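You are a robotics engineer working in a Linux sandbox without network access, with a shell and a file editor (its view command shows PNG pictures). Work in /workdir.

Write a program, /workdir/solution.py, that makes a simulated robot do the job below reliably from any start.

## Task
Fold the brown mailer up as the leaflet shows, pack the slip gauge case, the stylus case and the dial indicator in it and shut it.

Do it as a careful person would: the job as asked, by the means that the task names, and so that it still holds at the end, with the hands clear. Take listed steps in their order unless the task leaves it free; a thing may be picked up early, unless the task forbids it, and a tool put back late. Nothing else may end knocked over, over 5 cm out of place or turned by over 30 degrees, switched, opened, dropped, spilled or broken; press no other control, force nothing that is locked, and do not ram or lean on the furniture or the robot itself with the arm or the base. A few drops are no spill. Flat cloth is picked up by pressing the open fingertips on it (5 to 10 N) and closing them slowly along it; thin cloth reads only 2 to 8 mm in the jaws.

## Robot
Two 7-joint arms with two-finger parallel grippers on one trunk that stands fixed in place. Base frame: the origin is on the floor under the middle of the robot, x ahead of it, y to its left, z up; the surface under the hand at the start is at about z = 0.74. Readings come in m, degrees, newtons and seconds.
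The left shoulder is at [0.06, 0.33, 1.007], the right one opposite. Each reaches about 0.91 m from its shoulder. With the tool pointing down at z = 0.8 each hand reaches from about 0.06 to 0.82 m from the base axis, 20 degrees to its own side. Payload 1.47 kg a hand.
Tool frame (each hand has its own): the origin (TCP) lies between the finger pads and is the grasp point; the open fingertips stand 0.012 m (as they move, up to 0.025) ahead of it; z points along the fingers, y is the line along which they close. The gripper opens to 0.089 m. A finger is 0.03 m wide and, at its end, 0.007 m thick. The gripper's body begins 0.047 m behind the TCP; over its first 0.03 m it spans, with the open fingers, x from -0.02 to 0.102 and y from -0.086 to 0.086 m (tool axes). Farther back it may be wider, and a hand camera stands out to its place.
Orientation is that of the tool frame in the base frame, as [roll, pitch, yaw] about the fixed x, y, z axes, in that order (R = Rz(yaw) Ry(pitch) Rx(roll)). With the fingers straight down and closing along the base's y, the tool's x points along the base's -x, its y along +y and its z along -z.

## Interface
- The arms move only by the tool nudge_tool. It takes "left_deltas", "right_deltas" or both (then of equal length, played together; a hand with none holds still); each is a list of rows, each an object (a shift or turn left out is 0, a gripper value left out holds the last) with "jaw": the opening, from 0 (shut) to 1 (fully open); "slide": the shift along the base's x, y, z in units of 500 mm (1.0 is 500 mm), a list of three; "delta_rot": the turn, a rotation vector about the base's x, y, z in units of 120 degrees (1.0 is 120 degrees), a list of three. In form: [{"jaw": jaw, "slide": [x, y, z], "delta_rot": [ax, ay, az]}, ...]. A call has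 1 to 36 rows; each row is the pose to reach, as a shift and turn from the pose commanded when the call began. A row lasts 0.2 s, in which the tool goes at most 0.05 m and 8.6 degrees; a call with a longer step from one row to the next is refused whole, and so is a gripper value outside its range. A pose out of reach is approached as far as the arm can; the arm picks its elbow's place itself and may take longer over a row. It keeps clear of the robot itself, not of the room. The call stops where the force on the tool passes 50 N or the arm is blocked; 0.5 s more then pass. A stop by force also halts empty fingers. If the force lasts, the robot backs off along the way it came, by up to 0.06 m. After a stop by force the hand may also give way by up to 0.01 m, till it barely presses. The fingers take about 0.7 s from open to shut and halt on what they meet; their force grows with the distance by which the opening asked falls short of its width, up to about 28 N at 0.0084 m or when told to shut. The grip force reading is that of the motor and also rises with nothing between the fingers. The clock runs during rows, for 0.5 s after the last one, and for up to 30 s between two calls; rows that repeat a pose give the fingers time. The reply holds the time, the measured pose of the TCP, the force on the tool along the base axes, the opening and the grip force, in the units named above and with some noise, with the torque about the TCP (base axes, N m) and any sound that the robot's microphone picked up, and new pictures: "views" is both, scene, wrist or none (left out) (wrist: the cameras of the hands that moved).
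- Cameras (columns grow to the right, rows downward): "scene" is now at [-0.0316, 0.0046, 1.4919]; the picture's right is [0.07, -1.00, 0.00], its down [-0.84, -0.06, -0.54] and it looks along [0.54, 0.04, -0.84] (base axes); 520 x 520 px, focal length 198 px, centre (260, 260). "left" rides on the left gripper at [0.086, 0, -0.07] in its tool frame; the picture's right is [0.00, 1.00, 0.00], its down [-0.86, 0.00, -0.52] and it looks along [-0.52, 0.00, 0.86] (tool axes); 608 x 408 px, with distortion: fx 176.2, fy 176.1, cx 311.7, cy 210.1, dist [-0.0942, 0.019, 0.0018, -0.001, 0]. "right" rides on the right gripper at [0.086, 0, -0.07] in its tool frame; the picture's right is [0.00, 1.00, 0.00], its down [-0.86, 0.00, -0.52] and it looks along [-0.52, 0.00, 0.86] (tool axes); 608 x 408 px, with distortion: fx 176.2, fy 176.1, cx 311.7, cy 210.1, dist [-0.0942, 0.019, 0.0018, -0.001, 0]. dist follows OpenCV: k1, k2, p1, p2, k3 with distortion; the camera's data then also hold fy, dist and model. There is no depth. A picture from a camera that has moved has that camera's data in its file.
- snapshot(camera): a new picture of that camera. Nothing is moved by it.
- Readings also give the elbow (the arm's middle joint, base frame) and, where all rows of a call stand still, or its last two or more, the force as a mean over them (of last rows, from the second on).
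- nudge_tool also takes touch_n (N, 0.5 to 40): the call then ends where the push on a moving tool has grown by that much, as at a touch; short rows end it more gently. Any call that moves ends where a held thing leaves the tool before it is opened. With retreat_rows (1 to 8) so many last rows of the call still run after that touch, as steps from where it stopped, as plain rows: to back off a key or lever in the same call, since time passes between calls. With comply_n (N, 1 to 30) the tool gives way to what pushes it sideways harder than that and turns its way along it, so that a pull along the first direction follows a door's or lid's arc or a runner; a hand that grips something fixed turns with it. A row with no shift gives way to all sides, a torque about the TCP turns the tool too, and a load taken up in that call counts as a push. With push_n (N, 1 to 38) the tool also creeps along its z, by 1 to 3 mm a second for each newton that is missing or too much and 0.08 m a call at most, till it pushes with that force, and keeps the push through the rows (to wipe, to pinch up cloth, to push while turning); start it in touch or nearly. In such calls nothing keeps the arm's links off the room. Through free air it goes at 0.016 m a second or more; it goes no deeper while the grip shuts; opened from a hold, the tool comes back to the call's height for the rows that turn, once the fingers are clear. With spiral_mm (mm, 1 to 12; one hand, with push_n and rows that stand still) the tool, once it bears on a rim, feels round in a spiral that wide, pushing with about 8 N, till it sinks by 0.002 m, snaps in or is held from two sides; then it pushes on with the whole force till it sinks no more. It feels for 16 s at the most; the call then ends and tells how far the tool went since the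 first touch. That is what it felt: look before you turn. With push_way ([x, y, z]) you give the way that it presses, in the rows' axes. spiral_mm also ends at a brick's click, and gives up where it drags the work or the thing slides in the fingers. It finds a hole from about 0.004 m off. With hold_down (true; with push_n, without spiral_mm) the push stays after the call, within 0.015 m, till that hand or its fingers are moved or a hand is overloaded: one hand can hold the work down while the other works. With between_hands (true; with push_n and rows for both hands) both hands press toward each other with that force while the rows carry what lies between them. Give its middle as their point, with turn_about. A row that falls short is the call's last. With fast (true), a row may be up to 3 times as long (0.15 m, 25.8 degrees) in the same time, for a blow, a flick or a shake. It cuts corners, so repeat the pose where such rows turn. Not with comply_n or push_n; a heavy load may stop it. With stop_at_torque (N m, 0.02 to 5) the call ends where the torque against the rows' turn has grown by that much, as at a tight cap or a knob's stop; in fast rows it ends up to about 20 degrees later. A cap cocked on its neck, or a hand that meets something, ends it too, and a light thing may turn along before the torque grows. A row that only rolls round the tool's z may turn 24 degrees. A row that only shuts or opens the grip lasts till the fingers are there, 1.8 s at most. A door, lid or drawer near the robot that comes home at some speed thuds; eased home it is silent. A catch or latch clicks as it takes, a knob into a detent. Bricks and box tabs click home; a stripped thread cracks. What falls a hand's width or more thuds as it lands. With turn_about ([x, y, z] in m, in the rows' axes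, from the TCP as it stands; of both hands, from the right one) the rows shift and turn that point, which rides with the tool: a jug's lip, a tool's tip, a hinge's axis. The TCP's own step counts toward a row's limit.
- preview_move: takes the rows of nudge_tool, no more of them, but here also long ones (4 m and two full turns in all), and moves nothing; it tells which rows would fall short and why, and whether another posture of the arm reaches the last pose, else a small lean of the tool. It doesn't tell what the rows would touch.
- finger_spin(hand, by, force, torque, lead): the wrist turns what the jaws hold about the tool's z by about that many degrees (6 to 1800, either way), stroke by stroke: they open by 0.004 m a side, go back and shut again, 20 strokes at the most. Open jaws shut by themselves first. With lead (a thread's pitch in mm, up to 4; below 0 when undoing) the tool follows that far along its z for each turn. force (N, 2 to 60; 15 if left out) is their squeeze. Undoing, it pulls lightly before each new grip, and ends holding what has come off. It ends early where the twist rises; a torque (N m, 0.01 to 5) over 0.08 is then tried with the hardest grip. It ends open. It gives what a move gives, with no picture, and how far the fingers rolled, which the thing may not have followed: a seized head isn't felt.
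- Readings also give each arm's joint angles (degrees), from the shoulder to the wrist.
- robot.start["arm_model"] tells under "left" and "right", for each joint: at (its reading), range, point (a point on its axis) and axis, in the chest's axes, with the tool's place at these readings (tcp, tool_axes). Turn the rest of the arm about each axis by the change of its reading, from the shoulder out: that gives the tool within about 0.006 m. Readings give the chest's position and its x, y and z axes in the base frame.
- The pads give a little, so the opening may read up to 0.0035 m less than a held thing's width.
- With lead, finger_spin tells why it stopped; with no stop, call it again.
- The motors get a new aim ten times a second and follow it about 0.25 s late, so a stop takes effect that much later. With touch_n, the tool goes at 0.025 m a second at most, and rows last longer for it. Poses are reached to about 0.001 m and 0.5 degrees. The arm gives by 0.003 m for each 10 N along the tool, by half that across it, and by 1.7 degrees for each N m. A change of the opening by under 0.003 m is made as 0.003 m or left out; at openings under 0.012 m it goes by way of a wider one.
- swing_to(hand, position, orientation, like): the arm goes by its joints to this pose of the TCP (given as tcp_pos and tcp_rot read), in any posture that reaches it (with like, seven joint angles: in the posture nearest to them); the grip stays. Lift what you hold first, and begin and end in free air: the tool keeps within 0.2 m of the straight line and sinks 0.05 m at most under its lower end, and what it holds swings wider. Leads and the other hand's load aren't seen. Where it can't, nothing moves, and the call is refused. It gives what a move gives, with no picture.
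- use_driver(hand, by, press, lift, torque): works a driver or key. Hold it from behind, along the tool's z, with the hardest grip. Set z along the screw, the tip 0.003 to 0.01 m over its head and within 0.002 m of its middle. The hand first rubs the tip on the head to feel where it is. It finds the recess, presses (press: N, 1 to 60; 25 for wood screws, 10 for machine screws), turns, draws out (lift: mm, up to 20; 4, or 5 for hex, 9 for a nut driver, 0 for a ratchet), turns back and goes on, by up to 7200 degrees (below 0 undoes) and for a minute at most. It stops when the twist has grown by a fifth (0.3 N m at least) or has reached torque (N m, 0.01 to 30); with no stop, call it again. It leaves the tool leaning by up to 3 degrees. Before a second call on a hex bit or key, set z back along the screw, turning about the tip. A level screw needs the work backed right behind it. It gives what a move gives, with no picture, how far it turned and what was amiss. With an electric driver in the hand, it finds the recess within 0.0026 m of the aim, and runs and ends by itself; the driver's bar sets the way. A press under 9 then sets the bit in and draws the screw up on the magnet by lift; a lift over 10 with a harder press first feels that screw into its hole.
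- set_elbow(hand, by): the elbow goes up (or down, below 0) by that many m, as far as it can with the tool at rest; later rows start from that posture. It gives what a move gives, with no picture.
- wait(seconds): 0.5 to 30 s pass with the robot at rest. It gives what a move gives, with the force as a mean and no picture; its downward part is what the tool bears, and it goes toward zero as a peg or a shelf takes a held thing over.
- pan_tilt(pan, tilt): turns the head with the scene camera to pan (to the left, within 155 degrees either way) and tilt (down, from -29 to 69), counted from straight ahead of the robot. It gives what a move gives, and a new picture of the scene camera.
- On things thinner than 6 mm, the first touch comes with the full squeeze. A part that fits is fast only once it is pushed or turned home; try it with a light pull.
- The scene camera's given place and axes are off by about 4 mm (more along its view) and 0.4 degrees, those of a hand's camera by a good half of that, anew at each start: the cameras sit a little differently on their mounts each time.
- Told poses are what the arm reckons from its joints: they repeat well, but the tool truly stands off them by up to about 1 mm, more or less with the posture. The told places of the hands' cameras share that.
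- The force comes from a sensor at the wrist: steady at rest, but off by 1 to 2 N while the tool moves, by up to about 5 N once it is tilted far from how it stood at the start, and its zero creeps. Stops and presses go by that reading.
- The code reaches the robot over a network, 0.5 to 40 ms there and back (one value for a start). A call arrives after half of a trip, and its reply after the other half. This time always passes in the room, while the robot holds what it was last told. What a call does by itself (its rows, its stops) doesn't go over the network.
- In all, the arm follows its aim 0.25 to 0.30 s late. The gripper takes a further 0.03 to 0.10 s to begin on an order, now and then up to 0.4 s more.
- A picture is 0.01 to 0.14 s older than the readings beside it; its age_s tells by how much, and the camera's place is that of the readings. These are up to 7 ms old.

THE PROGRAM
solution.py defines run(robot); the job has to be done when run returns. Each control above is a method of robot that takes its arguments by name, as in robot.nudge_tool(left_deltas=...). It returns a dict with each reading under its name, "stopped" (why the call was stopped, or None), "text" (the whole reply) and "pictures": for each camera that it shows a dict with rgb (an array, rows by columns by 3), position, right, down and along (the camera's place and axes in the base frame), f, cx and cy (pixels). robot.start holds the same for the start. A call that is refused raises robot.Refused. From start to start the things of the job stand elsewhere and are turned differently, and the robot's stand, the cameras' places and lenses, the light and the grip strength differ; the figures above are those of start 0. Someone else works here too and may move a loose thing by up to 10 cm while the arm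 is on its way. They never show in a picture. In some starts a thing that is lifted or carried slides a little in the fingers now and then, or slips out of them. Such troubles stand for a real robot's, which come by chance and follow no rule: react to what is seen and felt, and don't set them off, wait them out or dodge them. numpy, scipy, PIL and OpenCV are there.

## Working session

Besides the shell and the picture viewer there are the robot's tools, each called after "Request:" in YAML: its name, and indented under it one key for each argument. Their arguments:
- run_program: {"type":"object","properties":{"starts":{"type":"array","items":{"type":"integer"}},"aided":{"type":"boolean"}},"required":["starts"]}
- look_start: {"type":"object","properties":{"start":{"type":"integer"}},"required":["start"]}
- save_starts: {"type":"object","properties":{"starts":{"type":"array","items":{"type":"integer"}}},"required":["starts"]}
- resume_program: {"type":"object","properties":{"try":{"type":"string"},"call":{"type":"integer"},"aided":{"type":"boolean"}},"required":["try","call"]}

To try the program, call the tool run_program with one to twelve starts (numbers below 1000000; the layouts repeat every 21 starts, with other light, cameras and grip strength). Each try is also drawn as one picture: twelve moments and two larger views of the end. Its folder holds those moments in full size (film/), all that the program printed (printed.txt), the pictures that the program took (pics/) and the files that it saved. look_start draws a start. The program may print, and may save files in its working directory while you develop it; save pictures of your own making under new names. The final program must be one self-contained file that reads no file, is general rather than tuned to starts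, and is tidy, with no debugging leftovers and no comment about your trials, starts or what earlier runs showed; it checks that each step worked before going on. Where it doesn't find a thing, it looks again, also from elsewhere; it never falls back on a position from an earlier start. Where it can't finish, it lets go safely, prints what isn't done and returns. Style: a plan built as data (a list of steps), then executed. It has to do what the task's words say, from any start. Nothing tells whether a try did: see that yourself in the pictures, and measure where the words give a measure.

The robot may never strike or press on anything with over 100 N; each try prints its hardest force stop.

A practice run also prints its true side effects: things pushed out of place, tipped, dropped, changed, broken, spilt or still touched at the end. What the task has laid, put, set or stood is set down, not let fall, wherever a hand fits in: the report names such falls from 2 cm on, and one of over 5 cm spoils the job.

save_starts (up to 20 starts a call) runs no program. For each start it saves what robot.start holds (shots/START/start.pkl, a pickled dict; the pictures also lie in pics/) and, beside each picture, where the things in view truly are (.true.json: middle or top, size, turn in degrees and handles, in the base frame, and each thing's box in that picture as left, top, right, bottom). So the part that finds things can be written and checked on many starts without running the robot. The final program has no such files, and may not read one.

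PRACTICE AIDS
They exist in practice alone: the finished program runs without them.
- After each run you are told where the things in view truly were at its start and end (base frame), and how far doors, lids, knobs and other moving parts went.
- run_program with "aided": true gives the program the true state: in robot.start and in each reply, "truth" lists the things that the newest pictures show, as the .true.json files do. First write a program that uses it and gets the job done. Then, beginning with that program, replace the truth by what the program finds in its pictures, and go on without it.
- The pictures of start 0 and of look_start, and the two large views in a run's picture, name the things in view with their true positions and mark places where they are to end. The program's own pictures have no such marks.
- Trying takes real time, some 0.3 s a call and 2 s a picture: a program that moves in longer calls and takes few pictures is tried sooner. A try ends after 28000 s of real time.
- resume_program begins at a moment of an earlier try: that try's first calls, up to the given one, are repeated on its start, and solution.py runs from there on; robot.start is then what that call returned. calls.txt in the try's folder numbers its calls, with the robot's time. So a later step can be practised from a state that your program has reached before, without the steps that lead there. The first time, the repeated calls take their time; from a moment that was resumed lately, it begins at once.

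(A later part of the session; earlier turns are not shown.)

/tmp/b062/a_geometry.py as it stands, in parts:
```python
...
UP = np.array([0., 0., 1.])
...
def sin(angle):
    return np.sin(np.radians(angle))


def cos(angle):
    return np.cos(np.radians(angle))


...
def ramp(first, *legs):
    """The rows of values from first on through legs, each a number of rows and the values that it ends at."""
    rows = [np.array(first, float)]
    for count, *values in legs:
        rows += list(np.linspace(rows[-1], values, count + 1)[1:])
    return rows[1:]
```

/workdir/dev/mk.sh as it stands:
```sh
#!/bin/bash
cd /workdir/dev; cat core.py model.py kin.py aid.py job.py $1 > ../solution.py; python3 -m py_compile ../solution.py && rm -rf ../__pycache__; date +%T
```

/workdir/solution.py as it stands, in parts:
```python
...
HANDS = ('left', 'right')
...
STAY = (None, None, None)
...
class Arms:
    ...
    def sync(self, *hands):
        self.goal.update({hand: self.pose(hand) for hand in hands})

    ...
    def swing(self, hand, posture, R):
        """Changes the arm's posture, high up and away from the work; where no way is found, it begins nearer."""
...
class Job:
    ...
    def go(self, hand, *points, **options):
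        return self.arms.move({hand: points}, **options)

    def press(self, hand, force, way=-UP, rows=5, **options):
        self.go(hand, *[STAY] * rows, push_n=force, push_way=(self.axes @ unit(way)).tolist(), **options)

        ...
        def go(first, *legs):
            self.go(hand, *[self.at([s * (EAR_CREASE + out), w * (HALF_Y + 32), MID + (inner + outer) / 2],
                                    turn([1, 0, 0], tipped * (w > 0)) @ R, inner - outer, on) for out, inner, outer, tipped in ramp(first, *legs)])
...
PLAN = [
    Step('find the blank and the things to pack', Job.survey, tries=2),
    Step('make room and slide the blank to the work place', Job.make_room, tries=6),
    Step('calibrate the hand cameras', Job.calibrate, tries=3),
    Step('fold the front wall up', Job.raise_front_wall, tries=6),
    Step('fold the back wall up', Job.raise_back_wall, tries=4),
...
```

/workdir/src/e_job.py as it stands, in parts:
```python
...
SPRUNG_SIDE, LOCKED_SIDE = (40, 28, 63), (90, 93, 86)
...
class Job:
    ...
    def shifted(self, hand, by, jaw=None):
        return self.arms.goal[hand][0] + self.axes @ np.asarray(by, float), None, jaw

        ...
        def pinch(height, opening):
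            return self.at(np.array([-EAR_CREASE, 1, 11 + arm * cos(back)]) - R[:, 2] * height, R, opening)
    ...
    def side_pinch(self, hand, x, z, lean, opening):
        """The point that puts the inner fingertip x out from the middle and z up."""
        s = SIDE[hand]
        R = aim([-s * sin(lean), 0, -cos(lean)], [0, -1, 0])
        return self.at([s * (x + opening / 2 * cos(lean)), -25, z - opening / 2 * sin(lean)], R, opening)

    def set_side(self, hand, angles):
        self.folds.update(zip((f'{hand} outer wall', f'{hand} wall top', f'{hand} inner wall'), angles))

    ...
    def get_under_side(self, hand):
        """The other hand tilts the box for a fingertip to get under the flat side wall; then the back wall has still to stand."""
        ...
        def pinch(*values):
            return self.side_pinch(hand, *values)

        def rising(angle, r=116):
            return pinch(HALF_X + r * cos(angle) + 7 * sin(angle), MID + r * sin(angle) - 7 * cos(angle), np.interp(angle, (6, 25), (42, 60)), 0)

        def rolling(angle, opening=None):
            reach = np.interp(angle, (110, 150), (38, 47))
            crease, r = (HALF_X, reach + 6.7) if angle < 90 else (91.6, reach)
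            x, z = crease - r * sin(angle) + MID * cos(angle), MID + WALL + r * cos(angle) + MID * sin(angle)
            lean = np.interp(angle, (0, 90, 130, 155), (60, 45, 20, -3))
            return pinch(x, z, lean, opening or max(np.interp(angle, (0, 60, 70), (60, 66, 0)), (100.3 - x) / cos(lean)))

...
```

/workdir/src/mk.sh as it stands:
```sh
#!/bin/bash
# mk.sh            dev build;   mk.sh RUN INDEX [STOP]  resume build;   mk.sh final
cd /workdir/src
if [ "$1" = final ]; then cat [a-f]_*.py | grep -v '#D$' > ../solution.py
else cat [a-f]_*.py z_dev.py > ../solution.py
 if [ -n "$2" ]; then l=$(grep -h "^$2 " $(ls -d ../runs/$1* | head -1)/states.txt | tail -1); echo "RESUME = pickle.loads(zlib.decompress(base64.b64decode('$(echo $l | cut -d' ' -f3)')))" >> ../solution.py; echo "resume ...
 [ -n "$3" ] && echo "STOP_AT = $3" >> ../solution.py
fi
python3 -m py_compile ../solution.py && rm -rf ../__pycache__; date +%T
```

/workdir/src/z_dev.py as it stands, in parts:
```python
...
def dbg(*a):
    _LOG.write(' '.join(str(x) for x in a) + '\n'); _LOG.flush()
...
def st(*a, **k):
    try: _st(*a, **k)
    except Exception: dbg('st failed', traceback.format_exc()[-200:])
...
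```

```bash
cd /workdir/src && sed -n 470,628p e_job.py
```

```text
        self.folds.update({'front wall': NEARLY_UPRIGHT, 'back wall': NEARLY_UPRIGHT})
        fine(self)  #D
        self.look('right', free=['back wall'])
        require(self.folds['back wall'] > 84, 'the walls do not come upright')
        self.recentre('left')

    # -------- the side walls

    def side_pinch(self, hand, x, z, lean, opening):
        """The point that puts the inner fingertip x out from the middle and z up."""
        s = SIDE[hand]
        R = aim([-s * sin(lean), 0, -cos(lean)], [0, -1, 0])
        return self.at([s * (x + opening / 2 * cos(lean)), -25, z - opening / 2 * sin(lean)], R, opening)

    def set_side(self, hand, angles):
        self.folds.update(zip((f'{hand} outer wall', f'{hand} wall top', f'{hand} inner wall'), angles))

    def half_open(self, hand):
        return [f'{hand} outer wall'] if self.folds[f'{hand} outer wall'] else []

    def get_under_side(self, hand):
        """The other hand tilts the box for a fingertip to get under the flat side wall; then the back wall has still to stand."""
        holder, place = OTHER[hand], self.place
        self.go(hand, *[self.side_pinch(hand, x, z, 40, 0) for x, z in ((265, 150), (255, 50), (250, 8))])
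        st(self, 'beside', True)  #D
        level = (*self.arms.goal[holder], None)
        self.go(holder, self.tilted(holder, 9))
        self.go(hand, self.side_pinch(hand, 218, 6, 40, 0), self.side_pinch(hand, 214, 20, 42, 0))
        self.go(holder, level)
        st(self, 'level')  #D
        self.locate(self.eyes.views(*HANDS), ['back wall'])
        st(self, 'checked', look=True)  #D
        self.place = place
        require(self.folds['back wall'] > 82, 'the ears have slid in the fingers')

    def roll_side(self, hand):
        """Raises the side wall, from flat or from half open, and rolls it over the ears, while the other hand holds the box."""
        def pinch(*values):
            return self.side_pinch(hand, *values)

        def rising(angle, r=116):
            return pinch(HALF_X + r * cos(angle) + 7 * sin(angle), MID + r * sin(angle) - 7 * cos(angle), np.interp(angle, (6, 25), (42, 60)), 0)

        def rolling(angle, opening=None):
            reach = np.interp(angle, (110, 150), (38, 47))
            crease, r = (HALF_X, reach + 6.7) if angle < 90 else (91.6, reach)
            x, z = crease - r * sin(angle) + MID * cos(angle), MID + WALL + r * cos(angle) + MID * sin(angle)
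            lean = np.interp(angle, (0, 90, 130, 155), (60, 45, 20, -3))
            return pinch(x, z, lean, opening or max(np.interp(angle, (0, 60, 70), (60, 66, 0)), (100.3 - x) / cos(lean)))

        def closing(x, z, lean):
            return pinch(x, z, lean, (100.3 - 38 * sin(lean) - x) / cos(lean))
        self.arms.swing(hand, 'elbow out', pinch(255, 70, 40, 0)[1])
        if self.folds[f'{hand} outer wall'] < 25:
            self.get_under_side(hand)
            self.go(hand, *[rising(angle) for angle in np.linspace(14, 50, 5)], *[rising(*row) for row in ramp((50, 116), (5, 90, 110))])
            astride = [*[rolling(0, opening) for opening in range(10, 61, 10)], *[rolling(angle) for angle in (10, 17, 24)]]
        else:
            self.go(hand, pinch(265, 150, 40, 0), *[pinch(*row, 0) for row in ramp((265, 150, 40), (3, 255, 23, 45), (5, 150, 23, 50), (6, 110, 54, 55))])
            astride = [pinch(110 - opening * cos(55), 54 + opening * sin(55), 55, opening) for opening in range(10, 61, 10)]
        st(self, 'risen', True)  #D
        self.set_side(hand, SPRUNG_SIDE)
        self.go(hand, *astride, *[rolling(angle) for angle in np.linspace(31, 110, 12)])
        st(self, 'roll110')  #D
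        self.go(hand, *[rolling(angle) for angle in np.linspace(117, 155, 7)], closing(66, 17, -5), closing(61, 8, -8))
        st(self, 'deep', True)  #D
        self.go(hand, *[closing(*row) for row in ramp((61, 8, -8), (4, 73, 8.5, -8), (6, 83, 9.5, -5), (4, 91, 10, 0))], *[(None, None, 0)] * 2)
        st(self, 'closed')  #D
        require(6 < self.arms.opening(hand) < 14, f'the {hand} wall does not fold down inside')

    def seat_tabs(self, hand):
        """Presses on top of the side wall till its tabs click home."""
        s, R = SIDE[hand], from_front(0)
        self.go(hand, *[(None, None, 26)] * 2, self.at([s * 95, -20, 85], R, 26))
        for y, force in ((-20, 24), (15, 30), (-30, 30)):
            self.go(hand, self.at([s * 95, y, 85], R), STAY, self.at([s * 95, y, 72], R))
            self.press(hand, force, rows=6)
            st(self, 'pressed')  #D
            self.lift(hand, by=35)
            if self.arms.clicks >= 2 * sum(self.folds[f'{side} outer wall'] > 0 for side in HANDS):
                self.set_side(hand, LOCKED_SIDE)
                self.folds.update({'front wall': UPRIGHT, 'back wall': UPRIGHT})
                return
        raise Trouble(f'the tabs of the {hand} wall do not click home')

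    def take_side(self, hand):
        self.go(hand, self.side_pinch(hand, 82, 90, 0, 26), self.side_pinch(hand, 82, 35, 0, 26), (None, None, 0))
        st(self, 'side held', True)  #D
        require(6 < self.arms.opening(hand) < 14, f'the {hand} wall is not between the fingers')

    def leave_side(self, hand):
        self.go(hand, *[(None, None, 24)] * 2, self.shifted(hand, [0, -25 * (self.tip(hand)[2] < 20), 85]))

    def change_hold(self):
        """The right hand takes the box over from the left one, or from where it stands."""
        if self.arms.opening('left') > 8:
            self.look(*HANDS, free=self.half_open('left'))
        self.take_side('right')
        self.leave_side('left')

    # -------- packing

    def grip(self, name, place, lean, above=0, opening=0):
        """The point for a grip across the thing, as it lies at that place, with the camera opposite its x."""
        R = turn(UP, place[2]) @ aim([sin(lean), 0, -cos(lean)], [-1, 0, 0])
        return np.array([*place[:2], TABLE + 2.4 + 15 * abs(sin(lean)) + above]) + R[:, 2] * (2 - tips_ahead(ITEMS[name].width)), R, opening

    def pick(self, name, outward=False):
        """Takes the thing from the table, with the fingers leaning as for packing or else outward, for a longer reach.

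        Gives the hand, whether the thing's x points to the camera, and the lean.
        """
        item = ITEMS[name]
        wide = min(FULL, item.width + 26)
        for _ in range(6):
            place = self.lying[name]
            hand, arm = self.hand_for(place), self.from_shoulder(place)
            s, heading = SIDE[hand], np.degrees(np.arctan2(arm[1], arm[0]))
            yaw = heading - s * (110 + wrapped(-s * (place[2] - heading) - 110, 180))
            lean = np.interp(length(arm), (600, 700), (5, 18)) * cos(yaw - heading) if outward else PACKING_LEAN
            hover = self.arms.within(hand, place, 690)
            self.go(hand, *self.detour(hand, self.grip(name, (*hover, yaw), lean, 70, FULL)), STAY)
            seen = fit_item(self.eyes.views(hand), item, self.parts(), place)
            dbg('  hover', name, place.round(), None if seen is None else seen.round(1), truth_item(self, name), self.arms.joints(hand).round())  #D
            if seen is None:
                self.seek(name)
                continue
            self.lying[name] = seen
            yaw += wrapped(seen[2] - yaw, 180)
            if length(seen[:2] - place[:2]) > 25 or -s * (yaw - heading) < 10:
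                continue
            above, near, lowest = (self.grip(name, (*seen[:2], yaw), lean, height, wide) for height in (40, 17, 0))
            self.go(hand, above, near)
            if self.go(hand, lowest, touch_n=4, step=5):
                self.go(hand, (None, None, 0))
                st(self, 'gripped')  #D
                if abs(self.arms.opening(hand) - item.width) < 6:
                    self.arms.carried = {hand: name}
                    return hand, abs(wrapped(seen[2] - yaw)) > 90, lean
            self.go(hand, *[(None, None, wide)] * 2, self.shifted(hand, 60 * UP))
        raise Trouble(f'the {name} does not come into the fingers')

    def detour(self, hand, point):
        """Points that take the hand high enough over the table, and round the standing lid, to that point."""
        height = max(self.arms.goal[hand][0][2], TABLE + 110)
        points = [self.arms.goal[hand][0]]
        if self.folds['back wall'] and max(points[0][0], point[0][0]) > self.place[0]:
            points.append(carry(lying(self.place), [SIDE[hand] * 280, -30, 0]))
        over = np.array([*point[0][:2], max(point[0][2], TABLE + 110)]), *point[1:]
        return [(np.array([*p[:2], height]), None, None) for p in points] + self.round_to(hand, over) + [point]

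    def round_to(self, hand, point):
        """Points that take the hand to that point, turning the way that keeps the wrist off its stop."""
        p, R = self.arms.goal[hand]
        midway = (np.array([*(p + point[0])[:2] / 2, point[0][2]]), turn(UP, -SIDE[hand] * 100) @ DOWN, None)
        return [midway, point] if length(twist(point[1], R)) > 140 else [point]

    def set_down(self, hand, name, lowest, slack):
        """Lowers the thing till it bears, and opens the fingers by slack."""
```

```bash
cd /workdir/src && cat b_model.py c_arms.py; head -60 /workdir/runs/066_start209/log.txt | cut -c1-260
```

```text
# ---------------------------------------------------------------- the mailer and the things to pack

HALF_X, HALF_Y, WALL, CARD = 98.3, 61.5, 65.0, 3.0
MID = CARD / 2
LID_CREASE, TUCK_CREASE, WING_CREASE, EAR_CREASE = 126.5, 246.2, 87.3, 95.0


def panels():
    """Each panel of the flat blank: its parent, a point of its crease, its outward direction and its outline."""
    table = {
        'floor': (None, None, None, rectangle(-HALF_X, HALF_X, -HALF_Y, HALF_Y)),
        'front wall': ('floor', (0, -HALF_Y), (0, -1), rectangle(-EAR_CREASE, EAR_CREASE, -HALF_Y - WALL, -HALF_Y)),
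        'back wall': ('floor', (0, HALF_Y), (0, 1), rectangle(-EAR_CREASE, EAR_CREASE, HALF_Y, LID_CREASE)),
        'lid': ('back wall', (0, LID_CREASE), (0, 1), rectangle(-WING_CREASE, WING_CREASE, LID_CREASE, TUCK_CREASE)),
        'tuck': ('lid', (0, TUCK_CREASE), (0, 1), [(-82, TUCK_CREASE), (82, TUCK_CREASE), (82, 288), (77, 299), (66, 303.5),
                                                   (-66, 303.5), (-77, 299), (-82, 288)]),
    }
    ear = np.array([(EAR_CREASE, 64), (152, 64), (152, 108), (128, 121), (EAR_CREASE, 124.5)])
    wing = np.array([(WING_CREASE, 127.5), (104, 132), (119, 143), (143, 178), (143, 218), (WING_CREASE, 237)])
    for side, s in SIDE.items():
        for name, parent, crease, outline in (
                ('front ear', 'front wall', EAR_CREASE, ear * (1, -1)),
                ('back ear', 'back wall', EAR_CREASE, ear),
                ('wing', 'lid', WING_CREASE, wing),
                ('outer wall', 'floor', HALF_X, rectangle(HALF_X, 163.3, -62, 62)),
                ('wall top', f'{side} outer wall', 163.3, rectangle(163.3, 170, -60, 60)),
                ('inner wall', f'{side} wall top', 170, [(170, -59), (232, -56), (232, 56), (170, 59)])):
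            table[f'{side} {name}'] = (parent, (s * crease, 0), (s, 0), np.array(outline) * (s, 1))
    return table


PANELS = panels()


def folded(folds):
    """For each panel, what takes it from its place in the flat blank to its place at these fold angles."""
    moved = {}
    for name, (parent, point, outward, _) in PANELS.items():
        moved[name] = moved[parent] if parent else np.eye(4)
        if folds.get(name):
            moved[name] = moved[name] @ about([*point, MID], [outward[1], -outward[0], 0], folds[name])
    return moved


def prism(outline, foot, top):
    return np.vstack([at_height(outline, foot), at_height(outline, top)])


SLABS = {name: prism(panel[3], 0, CARD) for name, panel in PANELS.items()}
SPECKS = {name: at_height(filling(panel[3], 30), CARD) for name, panel in PANELS.items()}


def mailer_parts(place, folds, points=SLABS):
    """The corners, or other points, of each panel in the base frame."""
    frame = lying(place)
    return [carry(frame @ T, points[name]) for name, T in folded(folds).items()]


class Item:
    """A thing to pack.

    Its outline lies about the place of the grip, with its length along x, and shows between two heights. On the
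    table its tones lie in a range and fall through three levels at its edge; against card a part of them, its
    tints, stands out. It is set down in the box at the X of its berth, with the hand leaning by lean, and pushed
    on to the X of its rest.
    """

    def __init__(self, outline, heights, tones, edge, tints, berth, rest, lean=0, stem=0):
        self.outline, self.heights, self.tones, self.edge, self.tints = np.array(outline), heights, tones, edge, tints
        self.berth, self.rest, self.lean, self.stem, self.top = berth, rest, lean, stem, heights[1]
        self.width = np.ptp(self.outline[:, 1])
        self.radius = np.linalg.norm(self.outline, axis=1).max()
        corners = self.outline * (1 + 16 / self.outline.max(0))
        self.ring = at_height(np.linspace(corners, np.roll(corners, 1, 0), 48 // len(corners), endpoint=False).reshape(-1, 2), 8)

    def parts(self, place):
        return [carry(lying(place), prism(self.outline, *self.heights))]


CARD_EDGE = (0.5, 0, -0.55)
ITEMS = {
    'slip gauge case': Item(rectangle(-42.5, 42.5, -22, 22), (1, 18), (0.4, 2.8), (0.3, 0.2, -0.4), (1.3, 2.5), berth=24, rest=58),
    'stylus case': Item(rectangle(-37.5, 37.5, -15, 15), (1, 17), (2.8, 12), (0.2, 1.3, 0.1), (2.6, 12), berth=-1, rest=19),
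    'dial indicator': Item([(21.5 * cos(a), 21.5 * sin(a)) for a in range(0, 360, 15)], (15, 16), (-0.3, 0.65),
                           (-0.25, -0.4, -0.6), (-0.3, 0.55), berth=-35, rest=-35, lean=7, stem=50),
}


# ---------------------------------------------------------------- the arms

def aim(along, camera):
    """The tool's axes with the fingers pointing along that way and the camera on that side."""
    z = unit(along)
    x = unit(np.asarray(camera, float) - z * (z @ np.asarray(camera, float)))
    return np.stack([x, np.cross(z, x), z], 1)


def from_side(s, lean):
    return aim([-s * sin(lean), 0, -cos(lean)], [-s * cos(lean), 0, sin(lean)])


def from_front(lean):
    return aim([0, sin(lean), -cos(lean)], [0, -cos(lean), -sin(lean)])


def tips_ahead(opening):
    return np.sqrt(55.0 ** 2 - (opening / 2 - 9) ** 2) - 29.9


DOWN = aim(-UP, [-1, 0, 0])
STAY = (None, None, None)
POSTURES = {
    'elbow up': (22, 9, 6, 119, -4, 49, -149),
    'elbow out': (-90, 75, 84, 135, -47, 52, -155),
    'over the wing': (-34, 50, 101, 83, -50, 104, -164),
    'level': (-26, 22, 28, 135, 86, 80, -19),
    'camera out': (20, 0, 10, 110, 0, 70, 110),
}


class Linkage:
    """The kinematics of one arm."""

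    def __init__(self, start, hand):
        model = start['arm_model'][hand]
        chest = rigid(np.array(start['chest axes']).T, np.array(start['chest position']) * 1000)
        self.at = np.array(model['at'])
        self.low, self.high = np.array(model['range']).T
        self.points = carry(chest, np.array(model['point']) * 1000)
        self.shoulder = self.points[1, :2]
        self.axes = np.array([chest[:3, :3] @ unit(a) for a in model['axis']])
        self.cross = np.array([np.cross(np.eye(3), a) for a in self.axes])
        tool = Rotation.from_matrix(np.array(model['tool_axes']).T).as_matrix()
        self.tool = chest @ rigid(tool, np.array(model['tcp']) * 1000)

    def forward(self, q):
        """The tool's pose, and a point and the direction of each joint's axis."""
        angles = (q - self.at)[:, None, None]
        turns = np.eye(3) + sin(angles) * self.cross + (1 - cos(angles)) * self.cross @ self.cross
        R, p, points, axes = np.eye(3), np.zeros(3), [], []
        for point, axis, step in zip(self.points, self.axes, turns):
            points.append(R @ point + p)
            axes.append(R @ axis)
            R = R @ step
            p = points[-1] - R @ point
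        return R @ self.tool[:3, 3] + p, R @ self.tool[:3, :3], np.array(points), np.array(axes)

    def solve(self, q, p, R):
        """The posture nearest to q that reaches the pose."""
        for _ in range(40):
            here, facing, points, axes = self.forward(q)
            error = np.concatenate([(p - here) / 300, np.radians(twist(R, facing))])
            miss = length(error)
            if miss < 1e-3:
                break
            J = np.hstack([np.cross(axes, here - points) / 300, axes]).T
            for _ in range(2):
                step = np.degrees(J.T @ np.linalg.solve(J @ J.T + 1e-3 * np.eye(6), error * min(1, 0.4 / miss)))
                blocked = ((q <= self.low) & (step < 0)) | ((q >= self.high) & (step > 0))
                if not blocked.any():
                    break
                J = J * ~blocked
            q = np.clip(q + step, self.low, self.high)
        return q


class Arms:
    """Moves the hands through points, each a position, an orientation and an opening, or None for no change."""

    def __init__(self, robot):
        self.robot, self.last = robot, robot.start
        self.clicks = 0
        self.carried = {}
        self.goal = {hand: self.pose(hand) for hand in HANDS}
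        self.links = {hand: Linkage(robot.start, hand) for hand in HANDS}

    def pose(self, hand):
        return (np.array(self.last[hand + '_tcp_pos']) * 1000,
                Rotation.from_euler('xyz', self.last[hand + '_tcp_rot'], degrees=True).as_matrix())

    def force(self, hand):
        return np.array(self.last[hand + '_contact_force'])

    def opening(self, hand):
        return self.last[hand + '_gripper_width'] * 1000

    def joints(self, hand):
        return np.array(self.last[hand + '_joint angles'])

    def sync(self, *hands):
        self.goal.update({hand: self.pose(hand) for hand in hands})

    def note(self, reply):
        self.last = reply
        self.clicks += sum(line.count('click') for line in reply['text'].split('\n') if line.startswith('heard'))

    def wait(self, seconds):
        self.note(self.robot.wait(seconds=seconds))

    def within(self, hand, spot, reach):
        """The spot, drawn in till it is no further than that from the shoulder."""
        arm = spot[:2] - self.links[hand].shoulder
        return spot[:2] - unit(arm) * max(0, length(arm) - reach)

    def rise(self, hand, height):
        """Takes the hand up to that height over the table, or nearly."""
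        here = self.goal[hand][0]
        if here[2] < TABLE + height:
            with suppress(Trouble):
                self.move({hand: [(np.array([*self.within(hand, here, 720 - 0.6 * height), TABLE + height]), None, None)]})
            self.sync(hand)
        require(self.goal[hand][0][2] > TABLE + height - 80, f'the {hand} hand does not come up')

    def swing(self, hand, posture, R):
        """Changes the arm's posture, high up and away from the work; where no way is found, it begins nearer."""
        p = np.array([420, -265 * SIDE[hand], TABLE + 400])
        self.rise(hand, 370)
        like = self.links[hand].solve(np.array(POSTURES[posture], float), p, R)
        orientation = Rotation.from_matrix(R).as_euler('xyz', degrees=True)
        for _ in range(4):
            with suppress(self.robot.Refused):
                self.note(self.robot.swing_to(hand=hand, position=(p / 1000).tolist(), orientation=orientation.tolist(), like=like.tolist()))
                break
            dbg('NOTE swing refused', hand, posture)  #D
            with suppress(Trouble):
                self.move({hand: [((self.goal[hand][0] + p) / 2, None, None)]})
            self.sync(hand)
        self.sync(hand)
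        dbg('SWING', hand, posture, like.round(), self.joints(hand), self.last['t'], self.last['stopped'])  #D
        here, facing = self.goal[hand]
        require(length(here - p) < 30 and length(twist(facing, R)) < 10, f'the {hand} arm did not get into its posture')

    def rows(self, paths, step):
        """The paths cut into rows that the hands go through together."""
        rows = {hand: [(*self.goal[hand], None)] for hand in paths}
        for index in range(max(map(len, paths.values()))):
            legs = {}
            for hand, path in paths.items():
                (p0, R0, _), (p, R, jaw) = rows[hand][-1], path[index] if index < len(path) else STAY
                legs[hand] = (p0, R0, np.zeros(3) if p is None else p - p0, np.zeros(3) if R is None else twist(R, R0), jaw)
            count = max(1, *(int(np.ceil(max(length(leg[2]) / step, length(leg[3]) / 8.3))) for leg in legs.values()))
            for hand, (p0, R0, shift, roll, jaw) in legs.items():
                rows[hand] += [(p0 + shift * k / count, twisted(roll * k / count) @ R0, jaw) for k in range(1, count + 1)]
        return {hand: path[1:] for hand, path in rows.items()}

    def deltas(self, hand, rows):
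        p0, R0 = self.goal[hand]
        return [{'slide': ((p - p0) / 500).tolist(), 'delta_rot': (twist(R, R0) / 120).tolist(),
                 **({} if jaw is None else {'jaw': float(np.clip(jaw / FULL, 0, 1))})} for p, R, jaw in rows]

    def move(self, paths, step=40, **options):
        """Tells whether the hands came to the end of their paths, and not to a touch."""
        restarts = 0
        while any(paths.values()):
            rows = self.rows(paths, step)
            self.note(self.robot.nudge_tool(**{hand + '_deltas': self.deltas(hand, rows[hand][:36]) for hand in rows}, **options))
            stopped, done = self.last['stopped'], 36
            if stopped:
                dbg('STOP', stopped) if 'as much' not in stopped else None  #D
                self.sync(*(HANDS if 'left the tool' in stopped else rows))
            else:
                for hand in rows:
                    self.arrive(hand, *rows[hand][:36][-1][:2], pushing='push_n' in options)
            for hand, name in self.carried.items():
                require(self.opening(hand) > ITEMS[name].width - 9, f'the {name} slipped out of the fingers')
            if stopped and 'left the tool' in stopped and restarts < 6:
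                row = re.search(r'row (\d+)', stopped)
                done, restarts = int(row.group(1)) - 1 if row else 0, restarts + 1
            elif stopped:
                require('touch_n' in options, stopped)
                return False
            paths = {hand: rows[hand][done:] for hand in rows}
        return True

    def arrive(self, hand, p, R, pushing):
        """Keeps track of the pose that the next rows count from."""
        here, facing = self.pose(hand)
        miss, askew, give = length(here - p), length(twist(facing, R)), length(self.force(hand))
        require(pushing or (miss < 20 + give and askew < 6), f'the {hand} hand fell short by {miss:.0f} mm and {askew:.0f} degrees')
        astray = pushing or miss > 1.0 + 0.8 * give or askew > 0.8 + 0.5 * give
        self.goal[hand] = (here, facing) if astray else (p, R)
        dbg('  astray', hand, (here - p).round(1), round(askew, 1), round(give, 1), self.last['t']) if astray and not pushing and miss + askew > 3 else None  #D
== 7 set the walls square call 208 t407 real 65
SWING left elbow up [  13.  -20.   -2.  108.   -1.   91. -154.] [  13.7  -20.    -2.8  108.3   -1.    91.5 -153.9] 410.1 None
SWING right elbow up [  13.  -20.   -2.  108.   -1.   91. -154.] [  13.9  -20.    -2.9  108.5   -0.8   91.3 -153.9] 414.5 None
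  fit 6 [494.1 -10.9 -90.1  46.1  77.8] [0.3 0.6 0.2 0.8 0.3] 524 36
looked t417 P(494.1,-10.9,-90.1) front wall~67 back wall~78 lid~3 B(1.1,-1.1,1.0;0) lbe=89 lfe=89 rbe=88 row=40 rwt=32 
pinched t422 L(-145,-60,179)F(-1,0,0)w89q[20,-6,7,130,1,56,-138] R(62,-71,38)F(-0,1,0)w3q[18,10,22,137,-36,33,-19] B(1,-0,2;0) fw=76 lfe=89 rbe=88 row=40 rwt=32 
brought t423 L(-144,-60,179)F(-1,0,0)w89q[20,-6,7,130,1,56,-138] R(62,-71,38)F(-0,1,-0)w3q[18,11,22,137,-36,33,-19] B(1,0,2;0) fw=76 lfe=89 rbe=88 row=40 rwt=32 
  fit 6 [496.9 -10.4 -89.9  75.1] [0.7 0.8 0.3 0.7] 230 12
looked t424 P(496.9,-10.4,-89.9) front wall~76 back wall~75 lid~3 B(1.6,-1.9,2.0;-0) bw=76 fw=76 lfe=89 rbe=88 row=40 rwt=32 
astride t426 L(-95,2,25)F(-0,-0,1)w30q[23,16,6,134,-38,17,-116] R(62,-70,38)F(-0,1,0)w3q[18,11,22,136,-35,34,-21] B(2,0,2;-0) lbe=89 lfe=89 row=40 rwt=32 
   fine [-94.9   1.7  24.7] [-0.3 -0.1  0.6] 30.4 [77.0, 74.9] [1.6 0.1 2. ]
   fine [-94.1   0.8  24.4] [-0.4  0.   0.5] 3.2 [77.0, 74.8] [1.6 0.1 2. ]
   fine [-91.8   2.7  16.6] [-0.8 -2.6 13.2] 3.2 [84.6, 81.4] [2.6 2.1 1. ]
   fine [-91.8   3.   14.9] [-0.4 -2.8 12.7] 3.2 [86.0, 82.7] [2.6 2.1 1. ]
   fine [-91.9   3.   13.3] [-0.7 -2.4 11.6] 3.2 [87.9, 84.5] [2.6 2.1 1. ]
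   fine [-92.1   2.9  11.7] [-0.8 -2.2 11. ] 3.2 [89.3, 85.8] [2.6 2.1 1. ]
   fine [-92.    2.8  10.2] [-0.8 -1.8 10.4] 3.2 [90.7, 87.2] [2.6 2.1 1. ]
   fine [-94.2   1.   10.7] [-0.1  0.   0.9] 3.2 [90.8, 87.3] [0.6 0.1 2. ]
  fit 6 [499.7 -14.5 -89.7  87. ] [0.5 0.7 0.2 0.5] 247 31
looked t441 P(499.7,-14.5,-89.7) front wall~88 back wall~87 lid~3 B(-3.5,-1.7,2.0;-0) bw=87 fw=91 lbe=90 lfe=90 
== 8 roll the right wall over its ears call 233 t442 real 158
SWING right elbow out [ -98.   66.  126.  118.  -18.   82. -143.] [ -96.2   68.2  126.9  118.4  -20.    83.  -140.9] 447.4 None
risen t453 L(-99,-1,11)F(-1,-0,0)w3q[24,18,5,135,-41,15,-113] R(110,-25,53)F(0,0,1)w0q[-79,88,74,136,-54,37,-149] B(-4,-2,2;0) lbe=90 lfe=90 rbe=88 row=77 rwt=32 
roll110 t457 L(-98,-1,11)F(-1,-0,0)w3 R(78,-25,40)F(0,0,1)w51 B(-4,-2,2;0) lbe=90 lfe=90 rbe=89 riw=81 row=80 rwt=42 
deep t459 L(-98,-2,10)F(1,-0,0)w3q[24,18,4,135,-41,15,-113] R(84,-25,10)F(-1,0,0)w45q[-29,50,69,118,-61,64,-107] B(-3,-2,2;0) lbe=90 lfe=90 rbe=90 rfe=90 riw=106 row=88 rwt=48 
closed t464 L(-96,-2,12)F(3,-0,2)w3 R(95,-25,9)F(-4,1,-0)w9 B(0,-2,5;0)t1 lbe=88 lfe=88 rbe=90 rfe=90 riw=121 row=90 rwt=58 
== 9 click the right tabs home call 239 t464 real 225
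pressed t469 L(-98,-2,11)F(-1,0,0)w3 R(94,-19,67)F(6,-6,24)w0 B(-4,-2,1;0) lbe=90 lfe=90 riw=86 row=49 rwt=35 
  astray right [ -0.9  -1.6 -11.1] 0.2 0.3 469.9
pressed t473 L(-99,-1,10)F(-1,1,0)w3 R(91,24,76)F(4,1,29)w0 B(-4,-2,2;0) lbe=90 lfe=90 riw=80 row=50 rwt=33 
  astray right [ -7.2  -2.9 -17.8] 3.6 0.4 473.8
pressed t477 L(-99,-1,10)F(-1,1,0)w3 R(94,-30,66)F(7,-6,29)w0 B(-4,-2,1;0) lbe=90 lfe=90 rbe=100 rfe=100 riw=86 row=49 rwt=35 
  astray right [ -0.8  -1.4 -13.1] 0.1 0.3 477.9
FAILED Traceback (most recent call last):
  File "solution.py", line 1561, in attempt
    step.method(job, *step.arguments)
    ~~~~~~~~~~~^^^^^^^^^^^^^^^^^^^^^^
  File "solution.py", line 1226, in seat_tabs
    raise Trouble(f'the tabs of the {hand} wall do not click home')
<run_path>.Trouble: the tabs of the right wall do not click home

failed t478 L(-98,-1,10)F(-0,-0,0)w3q[24,18,5,135,-41,15,-113] R(95,-30,88)F(0,0,0)w0q[-46,43,84,124,-50,62,-116] B(-4,-2,1;0) lbe=90 lfe=90 riw=71 row=48 
== 7 set the walls square call 257 t484 real 292
SWING left elbow up [  13.  -20.   -2.  108.   -1.   91. -154.] [  14.2  -20.    -2.9  108.6   -1.1   91.3 -153.7] 487.1 None
SWING right elbow up [  13.  -20.   -2.  108.   -1.   91. -154.] [  13.6  -19.8   -2.5  108.3   -1.    91.6 -153.7] 491.6 None
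  fit 6 [494.2  -5.3 -90.   51.   79.1] [0.3 0.6 0.1 1.  0.4] 532 68
looked t495 P(494.2,-5.3,-90.0) front wall~67 back wall~79 lid~3 B(0.7,-1.2,1.0;-0) lbe=90 lfe=90 riw=71 
pinched t500 L(-141,-60,180)F(-1,-0,0)w89q[20,-7,7,130,1,56,-138] R(62,-71,37)F(-0,1,0)w3q[19,11,22,136,-37,33,-18] B(2,-0,2;-0) bw=77 fw=76 lfe=90 riw=71 
brought t500 L(-146,-61,180)F(-1,-0,0)w89q[20,-7,7,130,1,56,-138] R(61,-71,37)F(-0,1,0)w3q[18,11,22,137,-37,33,-18] B(1,0,2;0) bw=76 fw=76 lfe=90 riw=71 
  fit 6 [497.4 -10.9 -90.   75.9] [0.7 1.  0.3 0.7] 226 25
looked t501 P(497.4,-10.9,-90.0) front wall~76 back wall~76 lid~3 B(1.1,-2.4,2.0;0) bw=76 fw=76 lbe=90 lfe=90 riw=71 
astride t504 L(-96,1,24)F(-0,-0,0)w30q[23,16,6,134,-37,17,-117] R(62,-69,38)F(-1,1,0)w3q[17,12,22,135,-34,34,-22] B(2,1,2;0) lbe=90 lfe=90 riw=71 
   fine [-96.3   0.8  24.5] [-0.1 -0.3  0.5] 29.5 [77.4, None] [2.1 0.6 2. ]
   fine [-96.2   0.8  24.9] [ 0.  -0.1  0.6] 3.2 [77.2, 74.9] [ 0.1 -0.4  2. ]
   fine [-94.    1.9  16.4] [-0.2 -3.1 11.2] 2.9 [85.0, 81.5] [0.1 1.6 1. ]
   fine [-93.7   2.   15.9] [-0.6 -4.  13.3] 3.2 [85.5, 82.0] [0.1 1.6 2. ]
   fine [-93.8   2.2  13.8] [-0.7 -3.7 12.3] 3.2 [87.8, 84.0] [0.1 1.6 2. ]
   fine [-94.    2.1  13.2] [-0.9 -2.3 12.1] 3.2 [88.5, 84.7] [0.1 1.6 2. ]
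   fine [-93.7   2.4  12.4] [-0.9 -2.1 11.8] 3.2 [89.4, 85.5] [0.1 1.6 2. ]
   fine [-96.2   0.6  12.4] [ 0.2 -0.1  0.9] 3.2 [89.5, 85.7] [-0.9 -0.4  2. ]
```

```bash
cd /workdir/runs/066_start209 && ls; sed -n 236,275p calls.txt | cut -c1-150; cut -d' ' -f1,2 states.txt; grep -h "^closed" ../062_start2*/log.txt | cut -c1-200
```

```text
calls.txt
film
film.png
log.txt
pics
printed.txt
solution.py
states.txt
trace.txt
truths.txt
236 403.1 s nudge_tool
237 404.1 s nudge_tool
238 405.2 s nudge_tool
239 406.2 s nudge_tool
240 407.0 s nudge_tool
241 408.7 s nudge_tool
242 410.1 s swing_to
243 411.7 s nudge_tool
244 414.5 s swing_to
245 416.7 s nudge_tool
246 416.7 s snapshot
247 416.8 s snapshot
248 420.7 s nudge_tool
249 421.9 s nudge_tool
250 422.6 s nudge_tool
251 423.6 s nudge_tool
252 423.6 s snapshot
253 425.2 s nudge_tool
254 426.4 s nudge_tool
255 427.5 s nudge_tool
256 429.3 s nudge_tool
257 432.3 s nudge_tool
258 433.2 s nudge_tool
259 434.2 s nudge_tool
260 435.2 s nudge_tool
261 436.1 s nudge_tool
262 438.3 s nudge_tool
263 441.1 s nudge_tool
264 441.1 s snapshot
265 442.3 s nudge_tool
266 443.9 s nudge_tool
267 447.4 s swing_to
268 452.6 s nudge_tool
269 456.8 s nudge_tool
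270 459.2 s nudge_tool
271 463.5 s nudge_tool
272 465.5 s nudge_tool
273 467.1 s nudge_tool
274 468.8 s nudge_tool
275 469.9 s nudge_tool
7 208
8 233
9 239
7 257
8 282
9 288
7 306
8 331
9 337
closed t382 L(-93,-0,12)F(-0,0,2)w3 R(96,-25,10)F(1,-1,1)w9 B(1,-2,2;0) lbe=90 lfe=90 rbe=90 rfe=90 riw=101 row=90 rwt=79 
closed t418 L(-95,-25,12)F(2,0,3)w9 R(95,-25,35)F(-3,1,0)w10 B(0,0,2;0) lbe=90 lfe=90 liw=108 low=90 lwt=72 rbe=90 rfe=90 
closed t370 L(-94,1,12)F(-2,-1,0)w3 R(95,-24,11)F(1,-0,3)w9 B(0,-1,1;0) lbe=90 lfe=90 rbe=90 rfe=90 riw=109 row=90 rwt=71 
closed t407 L(-96,-25,10)F(0,-0,4)w9 R(95,-24,35)F(-1,0,-0)w10 B(-1,0,2;0) lbe=90 lfe=90 liw=108 low=90 lwt=72 rbe=90 rfe=90 
closed t397 L(-94,0,12)F(0,-1,0)w3 R(95,-25,11)F(-0,0,3)w9 B(1,-3,2;0) lbe=90 lfe=90 rbe=90 rfe=90 riw=109 row=90 rwt=71 
closed t432 L(-96,-25,11)F(1,-0,3)w9 R(95,-24,36)F(-2,-0,-0)w10 B(0,-3,2;0) lbe=90 lfe=90 liw=109 low=90 lwt=71 rbe=90 rfe=90 riw=89 
closed t345 L(-95,-2,11)F(1,-0,1)w3 R(96,-24,11)F(-1,0,4)w9 B(0,-3,1;0) lbe=89 lfe=89 rbe=90 rfe=90 riw=109 row=90 rwt=71 
closed t379 L(-96,-24,12)F(1,-0,3)w9 R(95,-24,35)F(-2,1,-0)w10 B(-1,-2,2;0) lbe=90 lfe=90 liw=109 low=90 lwt=71 rbe=90 rfe=90 riw=89 
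closed t424 L(-95,-2,11)F(-1,-0,2)w3 R(95,-24,12)F(-1,-0,5)w9 B(0,-2,1;0) fw=91 lbe=90 lfe=90 rbe=90 rfe=90 riw=109 row=90 rwt=71 
closed t460 L(-96,-24,11)F(0,0,3)w9 R(95,-24,35)F(0,0,0)w10 B(-1,-1,2;0) lbe=90 lfe=90 liw=104 low=90 lwt=76 rbe=90 rfe=90 
closed t319 L(-94,1,12)F(1,-0,2)w3 R(96,-25,11)F(-1,-0,-0)w9 B(1,-2,2;0) lbe=90 lfe=90 rbe=90 rfe=90 riw=102 row=90 rwt=78 
closed t354 L(-96,-25,11)F(0,-0,3)w9 R(95,-24,36)F(0,-0,-0)w10 B(-1,-1,2;0) lbe=90 lfe=90 liw=110 low=90 lwt=70 rbe=90 rfe=90 
closed t332 L(-94,1,14)F(-1,0,1)w3 R(95,-25,11)F(1,-1,2)w9 B(0,-1,2;0) lbe=90 lfe=90 rbe=90 rfe=90 riw=110 row=90 rwt=70 
closed t367 L(-96,-25,10)F(1,0,4)w9 R(95,-25,36)F(-1,-0,-1)w10 B(0,1,2;0) lbe=90 lfe=90 liw=109 low=90 lwt=71 rbe=90 rfe=90 
closed t458 L(-93,1,11)F(-3,-0,-0)w3 R(96,-25,10)F(2,-0,3)w9 B(2,-1,1;0) rbe=90 rfe=90 riw=99 row=90 rwt=82 heard: click, click
closed t495 L(-96,-25,10)F(-0,0,-0)w9 R(94,-24,36)F(0,0,-0)w10 B(0,-1,2;0) lbe=90 lfe=90 liw=102 low=90 lwt=78 rbe=90 rfe=90 
```

```bash
cd /workdir/src && ./mk.sh 066_start209 9 >/dev/null; l=$(grep -h "^9 239" ../runs/066_start209/states.txt); cat [a-f]_*.py z_dev.py > ../solution.py; echo "RESUME = pickle.loads(zlib.decompress(base64.b64decode('$(echo $l | cut -d' ' -f3)')))" >> ../solution.py; cat >> ../solution.py <<'E'
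STOP_AT = 10
def HOOK(j):
    j.arms.sync(*HANDS)
    st(j, 'start')
    j.go('right', *[(None, None, 5)] * 4)
    st(j, 'eased'); dbg(j.arms.last['right_gripper_force'])
    for f in (15, 25, 36):
        j.press('right', f, rows=6)
        st(j, f'drag {f}')
    j.press('right', 1, rows=6)
    st(j, 'relaxed')
    PLAN[9] = PLAN[9]._replace(tries=1)
    return 9, True
E
cp ../solution.py /tmp/exp1.py; python3 -m py_compile ../solution.py
```

```text
(no output)
```

Request:
resume_program:
  try: "066_start209"
  call: 271
  aided: true

```text
start 209: the program ran to its end; ended at 645 s after 122 calls; force stops 0; side effects: none; picture: runs/067_start209/film.png
truly, at the start (base frame, m): brown mailer middle [0.605, -0.089, 0.741], turned 54.0 degrees; slip gauge case middle [0.407, -0.362, 0.749], turned -168.0 degrees; brown mailer inside top [0.602, -0.087, 0.743], turned 54.0 degrees; stylus case middle [0.589, -0.384, 0.748], turned 68.0 degrees; dial indicator middle [0.439, 0.321, 0.748], turned -124.0 degrees; brown mailer right lid wing middle [0.52, 0.111, 0.741], turned to 0.0 degrees (shut 90.0, open 0.0); brown mailer lid middle [0.454, 0.021, 0.741], turned to -0.0 degrees (shut 90.0, open 0.0); brown mailer right back ear middle [0.602, 0.065, 0.741], turned to 0.0 degrees (shut 90.0, open 0.0); brown mailer tuck flap middle [0.383, 0.074, 0.741], turned to -0.0 degrees (shut 90.0, open 0.0); brown mailer back wall middle [0.529, -0.033, 0.741], turned to -0.0 degrees (shut 90.0, open 0.0); brown mailer left inner wall middle [0.485, -0.252, 0.741], turned to 0.0 degrees (shut 90.0, open 0.0); brown mailer right outer wall middle [0.682, 0.017, 0.741], turned to 0.0 degrees (shut 90.0, open 0.0); brown mailer left lid wing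 middle [0.388, -0.068, 0.741], turned to 0.0 degrees (shut 90.0, open 0.0); brown mailer left wall top middle [0.506, -0.224, 0.741], turned to 0.0 degrees (shut 90.0, open 0.0); brown mailer right wall top middle [0.703, 0.046, 0.741], turned to 0.0 degrees (shut 90.0, open 0.0); brown mailer left outer wall middle [0.527, -0.195, 0.741], turned to 0.0 degrees (shut 90.0, open 0.0)
truly, at the end (base frame, m): brown mailer middle [0.494, -0.005, 0.741], turned -90.0 degrees; slip gauge case middle [0.426, -0.482, 0.749], turned -64.0 degrees; brown mailer inside top [0.498, -0.005, 0.743], turned -90.0 degrees; stylus case middle [0.575, -0.481, 0.748], turned 125.0 degrees; dial indicator middle [0.463, 0.46, 0.748], turned 143.0 degrees; brown mailer right inner wall middle [0.494, -0.116, 0.813], turned to 73.5 degrees (shut 90.0, open 0.0); brown mailer right lid wing middle [0.573, -0.117, 0.866], turned to -1.4 degrees (shut 90.0, open 0.0); brown mailer left lid wing middle [0.574, 0.106, 0.866], turned to -1.0 degrees (shut 90.0, open 0.0); brown mailer tuck flap middle [0.582, -0.006, 0.953], turned to 0.0 degrees (shut 90.0, open 0.0); brown mailer right wall top middle [0.494, -0.145, 0.796], turned to 28.4 degrees (shut 90.0, open 0.0); brown mailer left front ear middle [0.446, 0.089, 0.781], turned to 90.1 degrees (shut 90.0, open 0.0); brown mailer right front ear middle [0.446, -0.099, 0.781], turned to 93.5 degrees (shut 90.0, open 0.0); brown mailer lid middle [0.573, -0.006, 0.865], turned to 4.5 degrees (shut 90.0, open 0.0); brown mailer right outer wall middle [0.494, -0.124, 0.767], turned to 51.7 degrees (shut 90.0, open 0.0); brown mailer left back ear middle [0.534, 0.089, 0.777], turned to 90.2 degrees (shut 90.0, open 0.0); brown mailer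 right back ear middle [0.534, -0.099, 0.777], turned to 93.8 degrees (shut 90.0, open 0.0)
truly, parts that move: brown mailer right lid wing turns from 90 (shut) to 0 (open) degrees: 0 at the start, -1.4 to 0 on the way, -1.4 at the end; brown mailer lid turns from 90 (shut) to 0 (open) degrees: -0 at the start, -0 to 5 on the way, 4.5 at the end; brown mailer right back ear turns from 90 (shut) to 0 (open) degrees: 0 at the start, 0 to 106.1 on the way, 93.8 at the end; brown mailer tuck flap turns from 90 (shut) to 0 (open) degrees: -0 at the start, -0 to -0 on the way, 0 at the end; brown mailer back wall turns from 90 (shut) to 0 (open) degrees: -0 at the start, -0 to 87.6 on the way, 87.5 at the end; brown mailer left inner wall turns from 90 (shut) to 0 (open) degrees: 0 at the start, 0 to 0.5 on the way, 0.4 at the end; brown mailer right outer wall turns from 90 (shut) to 0 (open) degrees: 0 at the start, 0 to 90.4 on the way, 51.7 at the end; brown mailer left lid wing turns from 90 (shut) to 0 (open) degrees: 0 at the start, -1.3 to 0 on the way, -1 at the end
Could not click the right tabs home: the tabs of the right wall do not click home.
Could not click the right tabs home: the tabs of the right wall do not click home.
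Could not click the right tabs home: the tabs of the right wall do not click home.
Not done: click the right tabs home; take hold of the right wall; roll the left wall over its ears; click the left tabs home; let go of the right wall; bring the elbows up; pack the slip gauge case; pack the stylus case; pack the dial indicator; take hold of the wings; fold the wings in; take hold of the tuck flap; fold the tuck flap; shut the lid; make sure that the lid stays shut.
```

```bash
cd /workdir/runs/067_start209; head -14 log.txt | cut -c1-220; grep -E "^(deep|closed|roll110)" log.txt | cut -c1-220; tail -3 calls.txt
```

```text
start t464 L(-97,-2,12)F(3,-0,2)w3 R(95,-25,9)F(-4,1,-0)w9 B(0,-2,5;0)t1 lbe=88 lfe=88 rbe=90 rfe=90 riw=121 row=90 rwt=58 
eased t465 L(-96,-2,12)F(3,-1,2)w3 R(95,-26,9)F(-4,1,-0)w9 B(0,-2,5;0)t1 lbe=88 lfe=88 rbe=90 rfe=90 riw=121 row=90 rwt=59 
17.8
drag 15 t467 L(-98,-2,10)F(3,0,0)w3 R(93,-25,4)F(-1,-3,13)w10 B(-2,-2,2;1) lbe=88 lfe=88 rbe=90 rfe=90 riw=119 row=90 rwt=60 
drag 25 t468 L(-98,-2,10)F(3,1,0)w3 R(93,-24,3)F(4,-5,27)w10 B(-2,-2,2;1) lbe=89 lfe=88 rbe=90 rfe=90 riw=118 row=90 rwt=61 
drag 36 t470 L(-98,-2,10)F(2,1,1)w3 R(93,-24,3)F(7,-8,36)w10 B(-2,-2,2;1) lbe=89 lfe=89 rbe=90 rfe=90 riw=118 row=90 rwt=62 
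relaxed t472 L(-97,-2,10)F(3,-0,0)w3 R(94,-25,3)F(-4,0,0)w10 B(-1,-2,2;0) lbe=89 lfe=89 rbe=90 rfe=90 riw=118 row=90 rwt=62 
== 9 click the right tabs home call 244 t472 real 249
pressed t477 L(-99,-2,10)F(-1,1,0)w3 R(93,-20,67)F(5,-4,25)w0 B(-4,-2,1;0) lbe=90 lfe=90 rbe=96 riw=84 row=50 rwt=36 
  astray right [ -0.7  -1.5 -11.7] 0.3 0.4 477.6
pressed t480 L(-99,-2,11)F(-1,1,1)w3 R(91,23,75)F(4,1,29)w0 B(-4,-2,2;0) lbe=90 lfe=90 riw=79 row=50 rwt=34 
  astray right [ -7.5  -3.2 -18.1] 3.6 0.5 481.5
pressed t485 L(-99,-2,10)F(-1,1,0)w3 R(94,-28,66)F(7,-7,29)w0 B(-4,-2,1;0) lbe=90 lfe=90 rbe=100 rfe=99 riw=84 row=50 rwt=37 
  astray right [ -1.5  -1.2 -13.3] 0.1 0.4 485.6
roll110 t543 L(-95,-2,12)F(-1,-0,1)w3 R(78,-25,41)F(2,0,1)w54 B(-1,-2,2;0) riw=82 row=84 
deep t545 L(-95,-2,12)F(-0,-0,1)w3q[24,18,4,135,-42,15,-112] R(84,-25,11)F(0,0,-1)w46q[-29,49,68,118,-60,64,-107] B(0,-1,2;0) lbe=90 lfe=90 rbe=90 rfe=89 riw=104 row=88 
closed t549 L(-94,-2,13)F(1,0,2)w3 R(96,-25,9)F(-0,0,-0)w9 B(1,-2,4;0)t1 lbe=90 lfe=90 rbe=90 rfe=90 riw=121 row=90 
roll110 t619 L(-99,-0,11)F(-0,-0,0)w3 R(77,-25,42)F(0,-0,4)w53 B(-5,-1,2;0) lbe=90 lfe=90 rbe=97 riw=88 row=78 rwt=32 
deep t622 L(-99,-0,11)F(1,-0,1)w3q[24,18,4,135,-39,15,-115] R(83,-25,11)F(-1,1,-0)w45q[-29,49,68,119,-60,63,-107] B(-4,-1,4;0)t1 fw=91 lbe=90 lfe=90 rbe=90 rfe=90 riw=110 row=88 rwt=44 
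closed t626 L(-97,-1,12)F(4,-1,3)w3 R(94,-25,10)F(-4,1,-0)w9 B(0,-1,7;0)t1 fw=91 lbe=88 lfe=88 rbe=90 rfe=90 riw=122 row=90 rwt=58 
391 643.6 s nudge_tool
392 644.5 s nudge_tool
393 645.3 s nudge_tool
```

```bash
cd /workdir/src && cp e_job.py /tmp/e_job_before_crimp.py && python3 - <<'E'
s = open('e_job.py').read()
old = s[s.index("        self.arms.swing(hand, 'elbow out', pinch(255, 70, 40, 0)[1])"):s.index("        st(self, 'roll110')  #D")]
new = '''        self.arms.swing(hand, 'elbow out', pinch(255, 70, 40, 0)[1])
        if self.folds[f'{hand} outer wall'] < 25:
            self.get_under_side(hand)
            self.go(hand, *[rising(angle) for angle in np.linspace(14, 50, 5)], *[rising(*row) for row in ramp((50, 116), (5, 90, 110))])
            st(self, 'risen', True)  #D
            self.set_side(hand, SPRUNG_SIDE)
            self.go(hand, *[rolling(0, opening) for opening in range(10, 61, 10)], *[rolling(angle) for angle in np.linspace(10, 110, 15)])
        else:
            self.crimp_side(hand)
            self.go(hand, rolling(110))
'''
s = s.replace(old, new)
s = s.replace('''    def roll_side(self, hand):
''', '''    def crimp_side(self, hand):
        """Raises a side wall that has sprung half open, and presses its narrow top over, which is by now its stiffer crease."""
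        path = ramp((265, 150, 40, 0), (3, 255, 23, 45, 0), (5, 150, 23, 50, 0), (6, 110, 54, 55, 0), (5, 110, 54, 55, 50),
                    (4, 100.3, 50, 62, 50), (5, 100.3, 44, 62, 34))
        self.go(hand, *[self.side_pinch(hand, x - opening * cos(lean), z + opening * sin(lean), lean, opening) for x, z, lean, opening in path])
        st(self, 'astride', True)  #D
        for force in (10, 20, 30):  #D
            self.press(hand, force, rows=6); st(self, f'crimped {force}')  #D
        self.go(hand, self.shifted(hand, 12 * UP), STAY)
        st(self, 'eased')  #D

    def roll_side(self, hand):
''')
open('e_job.py', 'w').write(s)
E
grep -n "def ramp" -A12 a_geometry.py
cat > /tmp/mkexp.sh <<'E'
#!/bin/bash
cd /workdir/src
l=$(grep -h "^8 233" ../runs/066_start209/states.txt); cat [a-f]_*.py z_dev.py > ../solution.py; echo "RESUME = pickle.loads(zlib.decompress(base64.b64decode('$(echo $l | cut -d' ' -f3)')))" >> ../solution.py; cat >> ../solution.py <<'F'
STOP_AT = 10
for i in (8, 9): PLAN[i] = PLAN[i]._replace(tries=1)
F
python3 -m py_compile ../solution.py; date
E
chmod +x /tmp/mkexp.sh; /tmp/mkexp.sh
```

```text
108:def ramp(first, *legs):
109-    """The rows of values from first on through legs, each a number of rows and the values that it ends at."""
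110-    rows = [np.array(first, float)]
111-    for count, *values in legs:
112-        rows += list(np.linspace(rows[-1], values, count + 1)[1:])
113-    return rows[1:]
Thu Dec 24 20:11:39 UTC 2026
```

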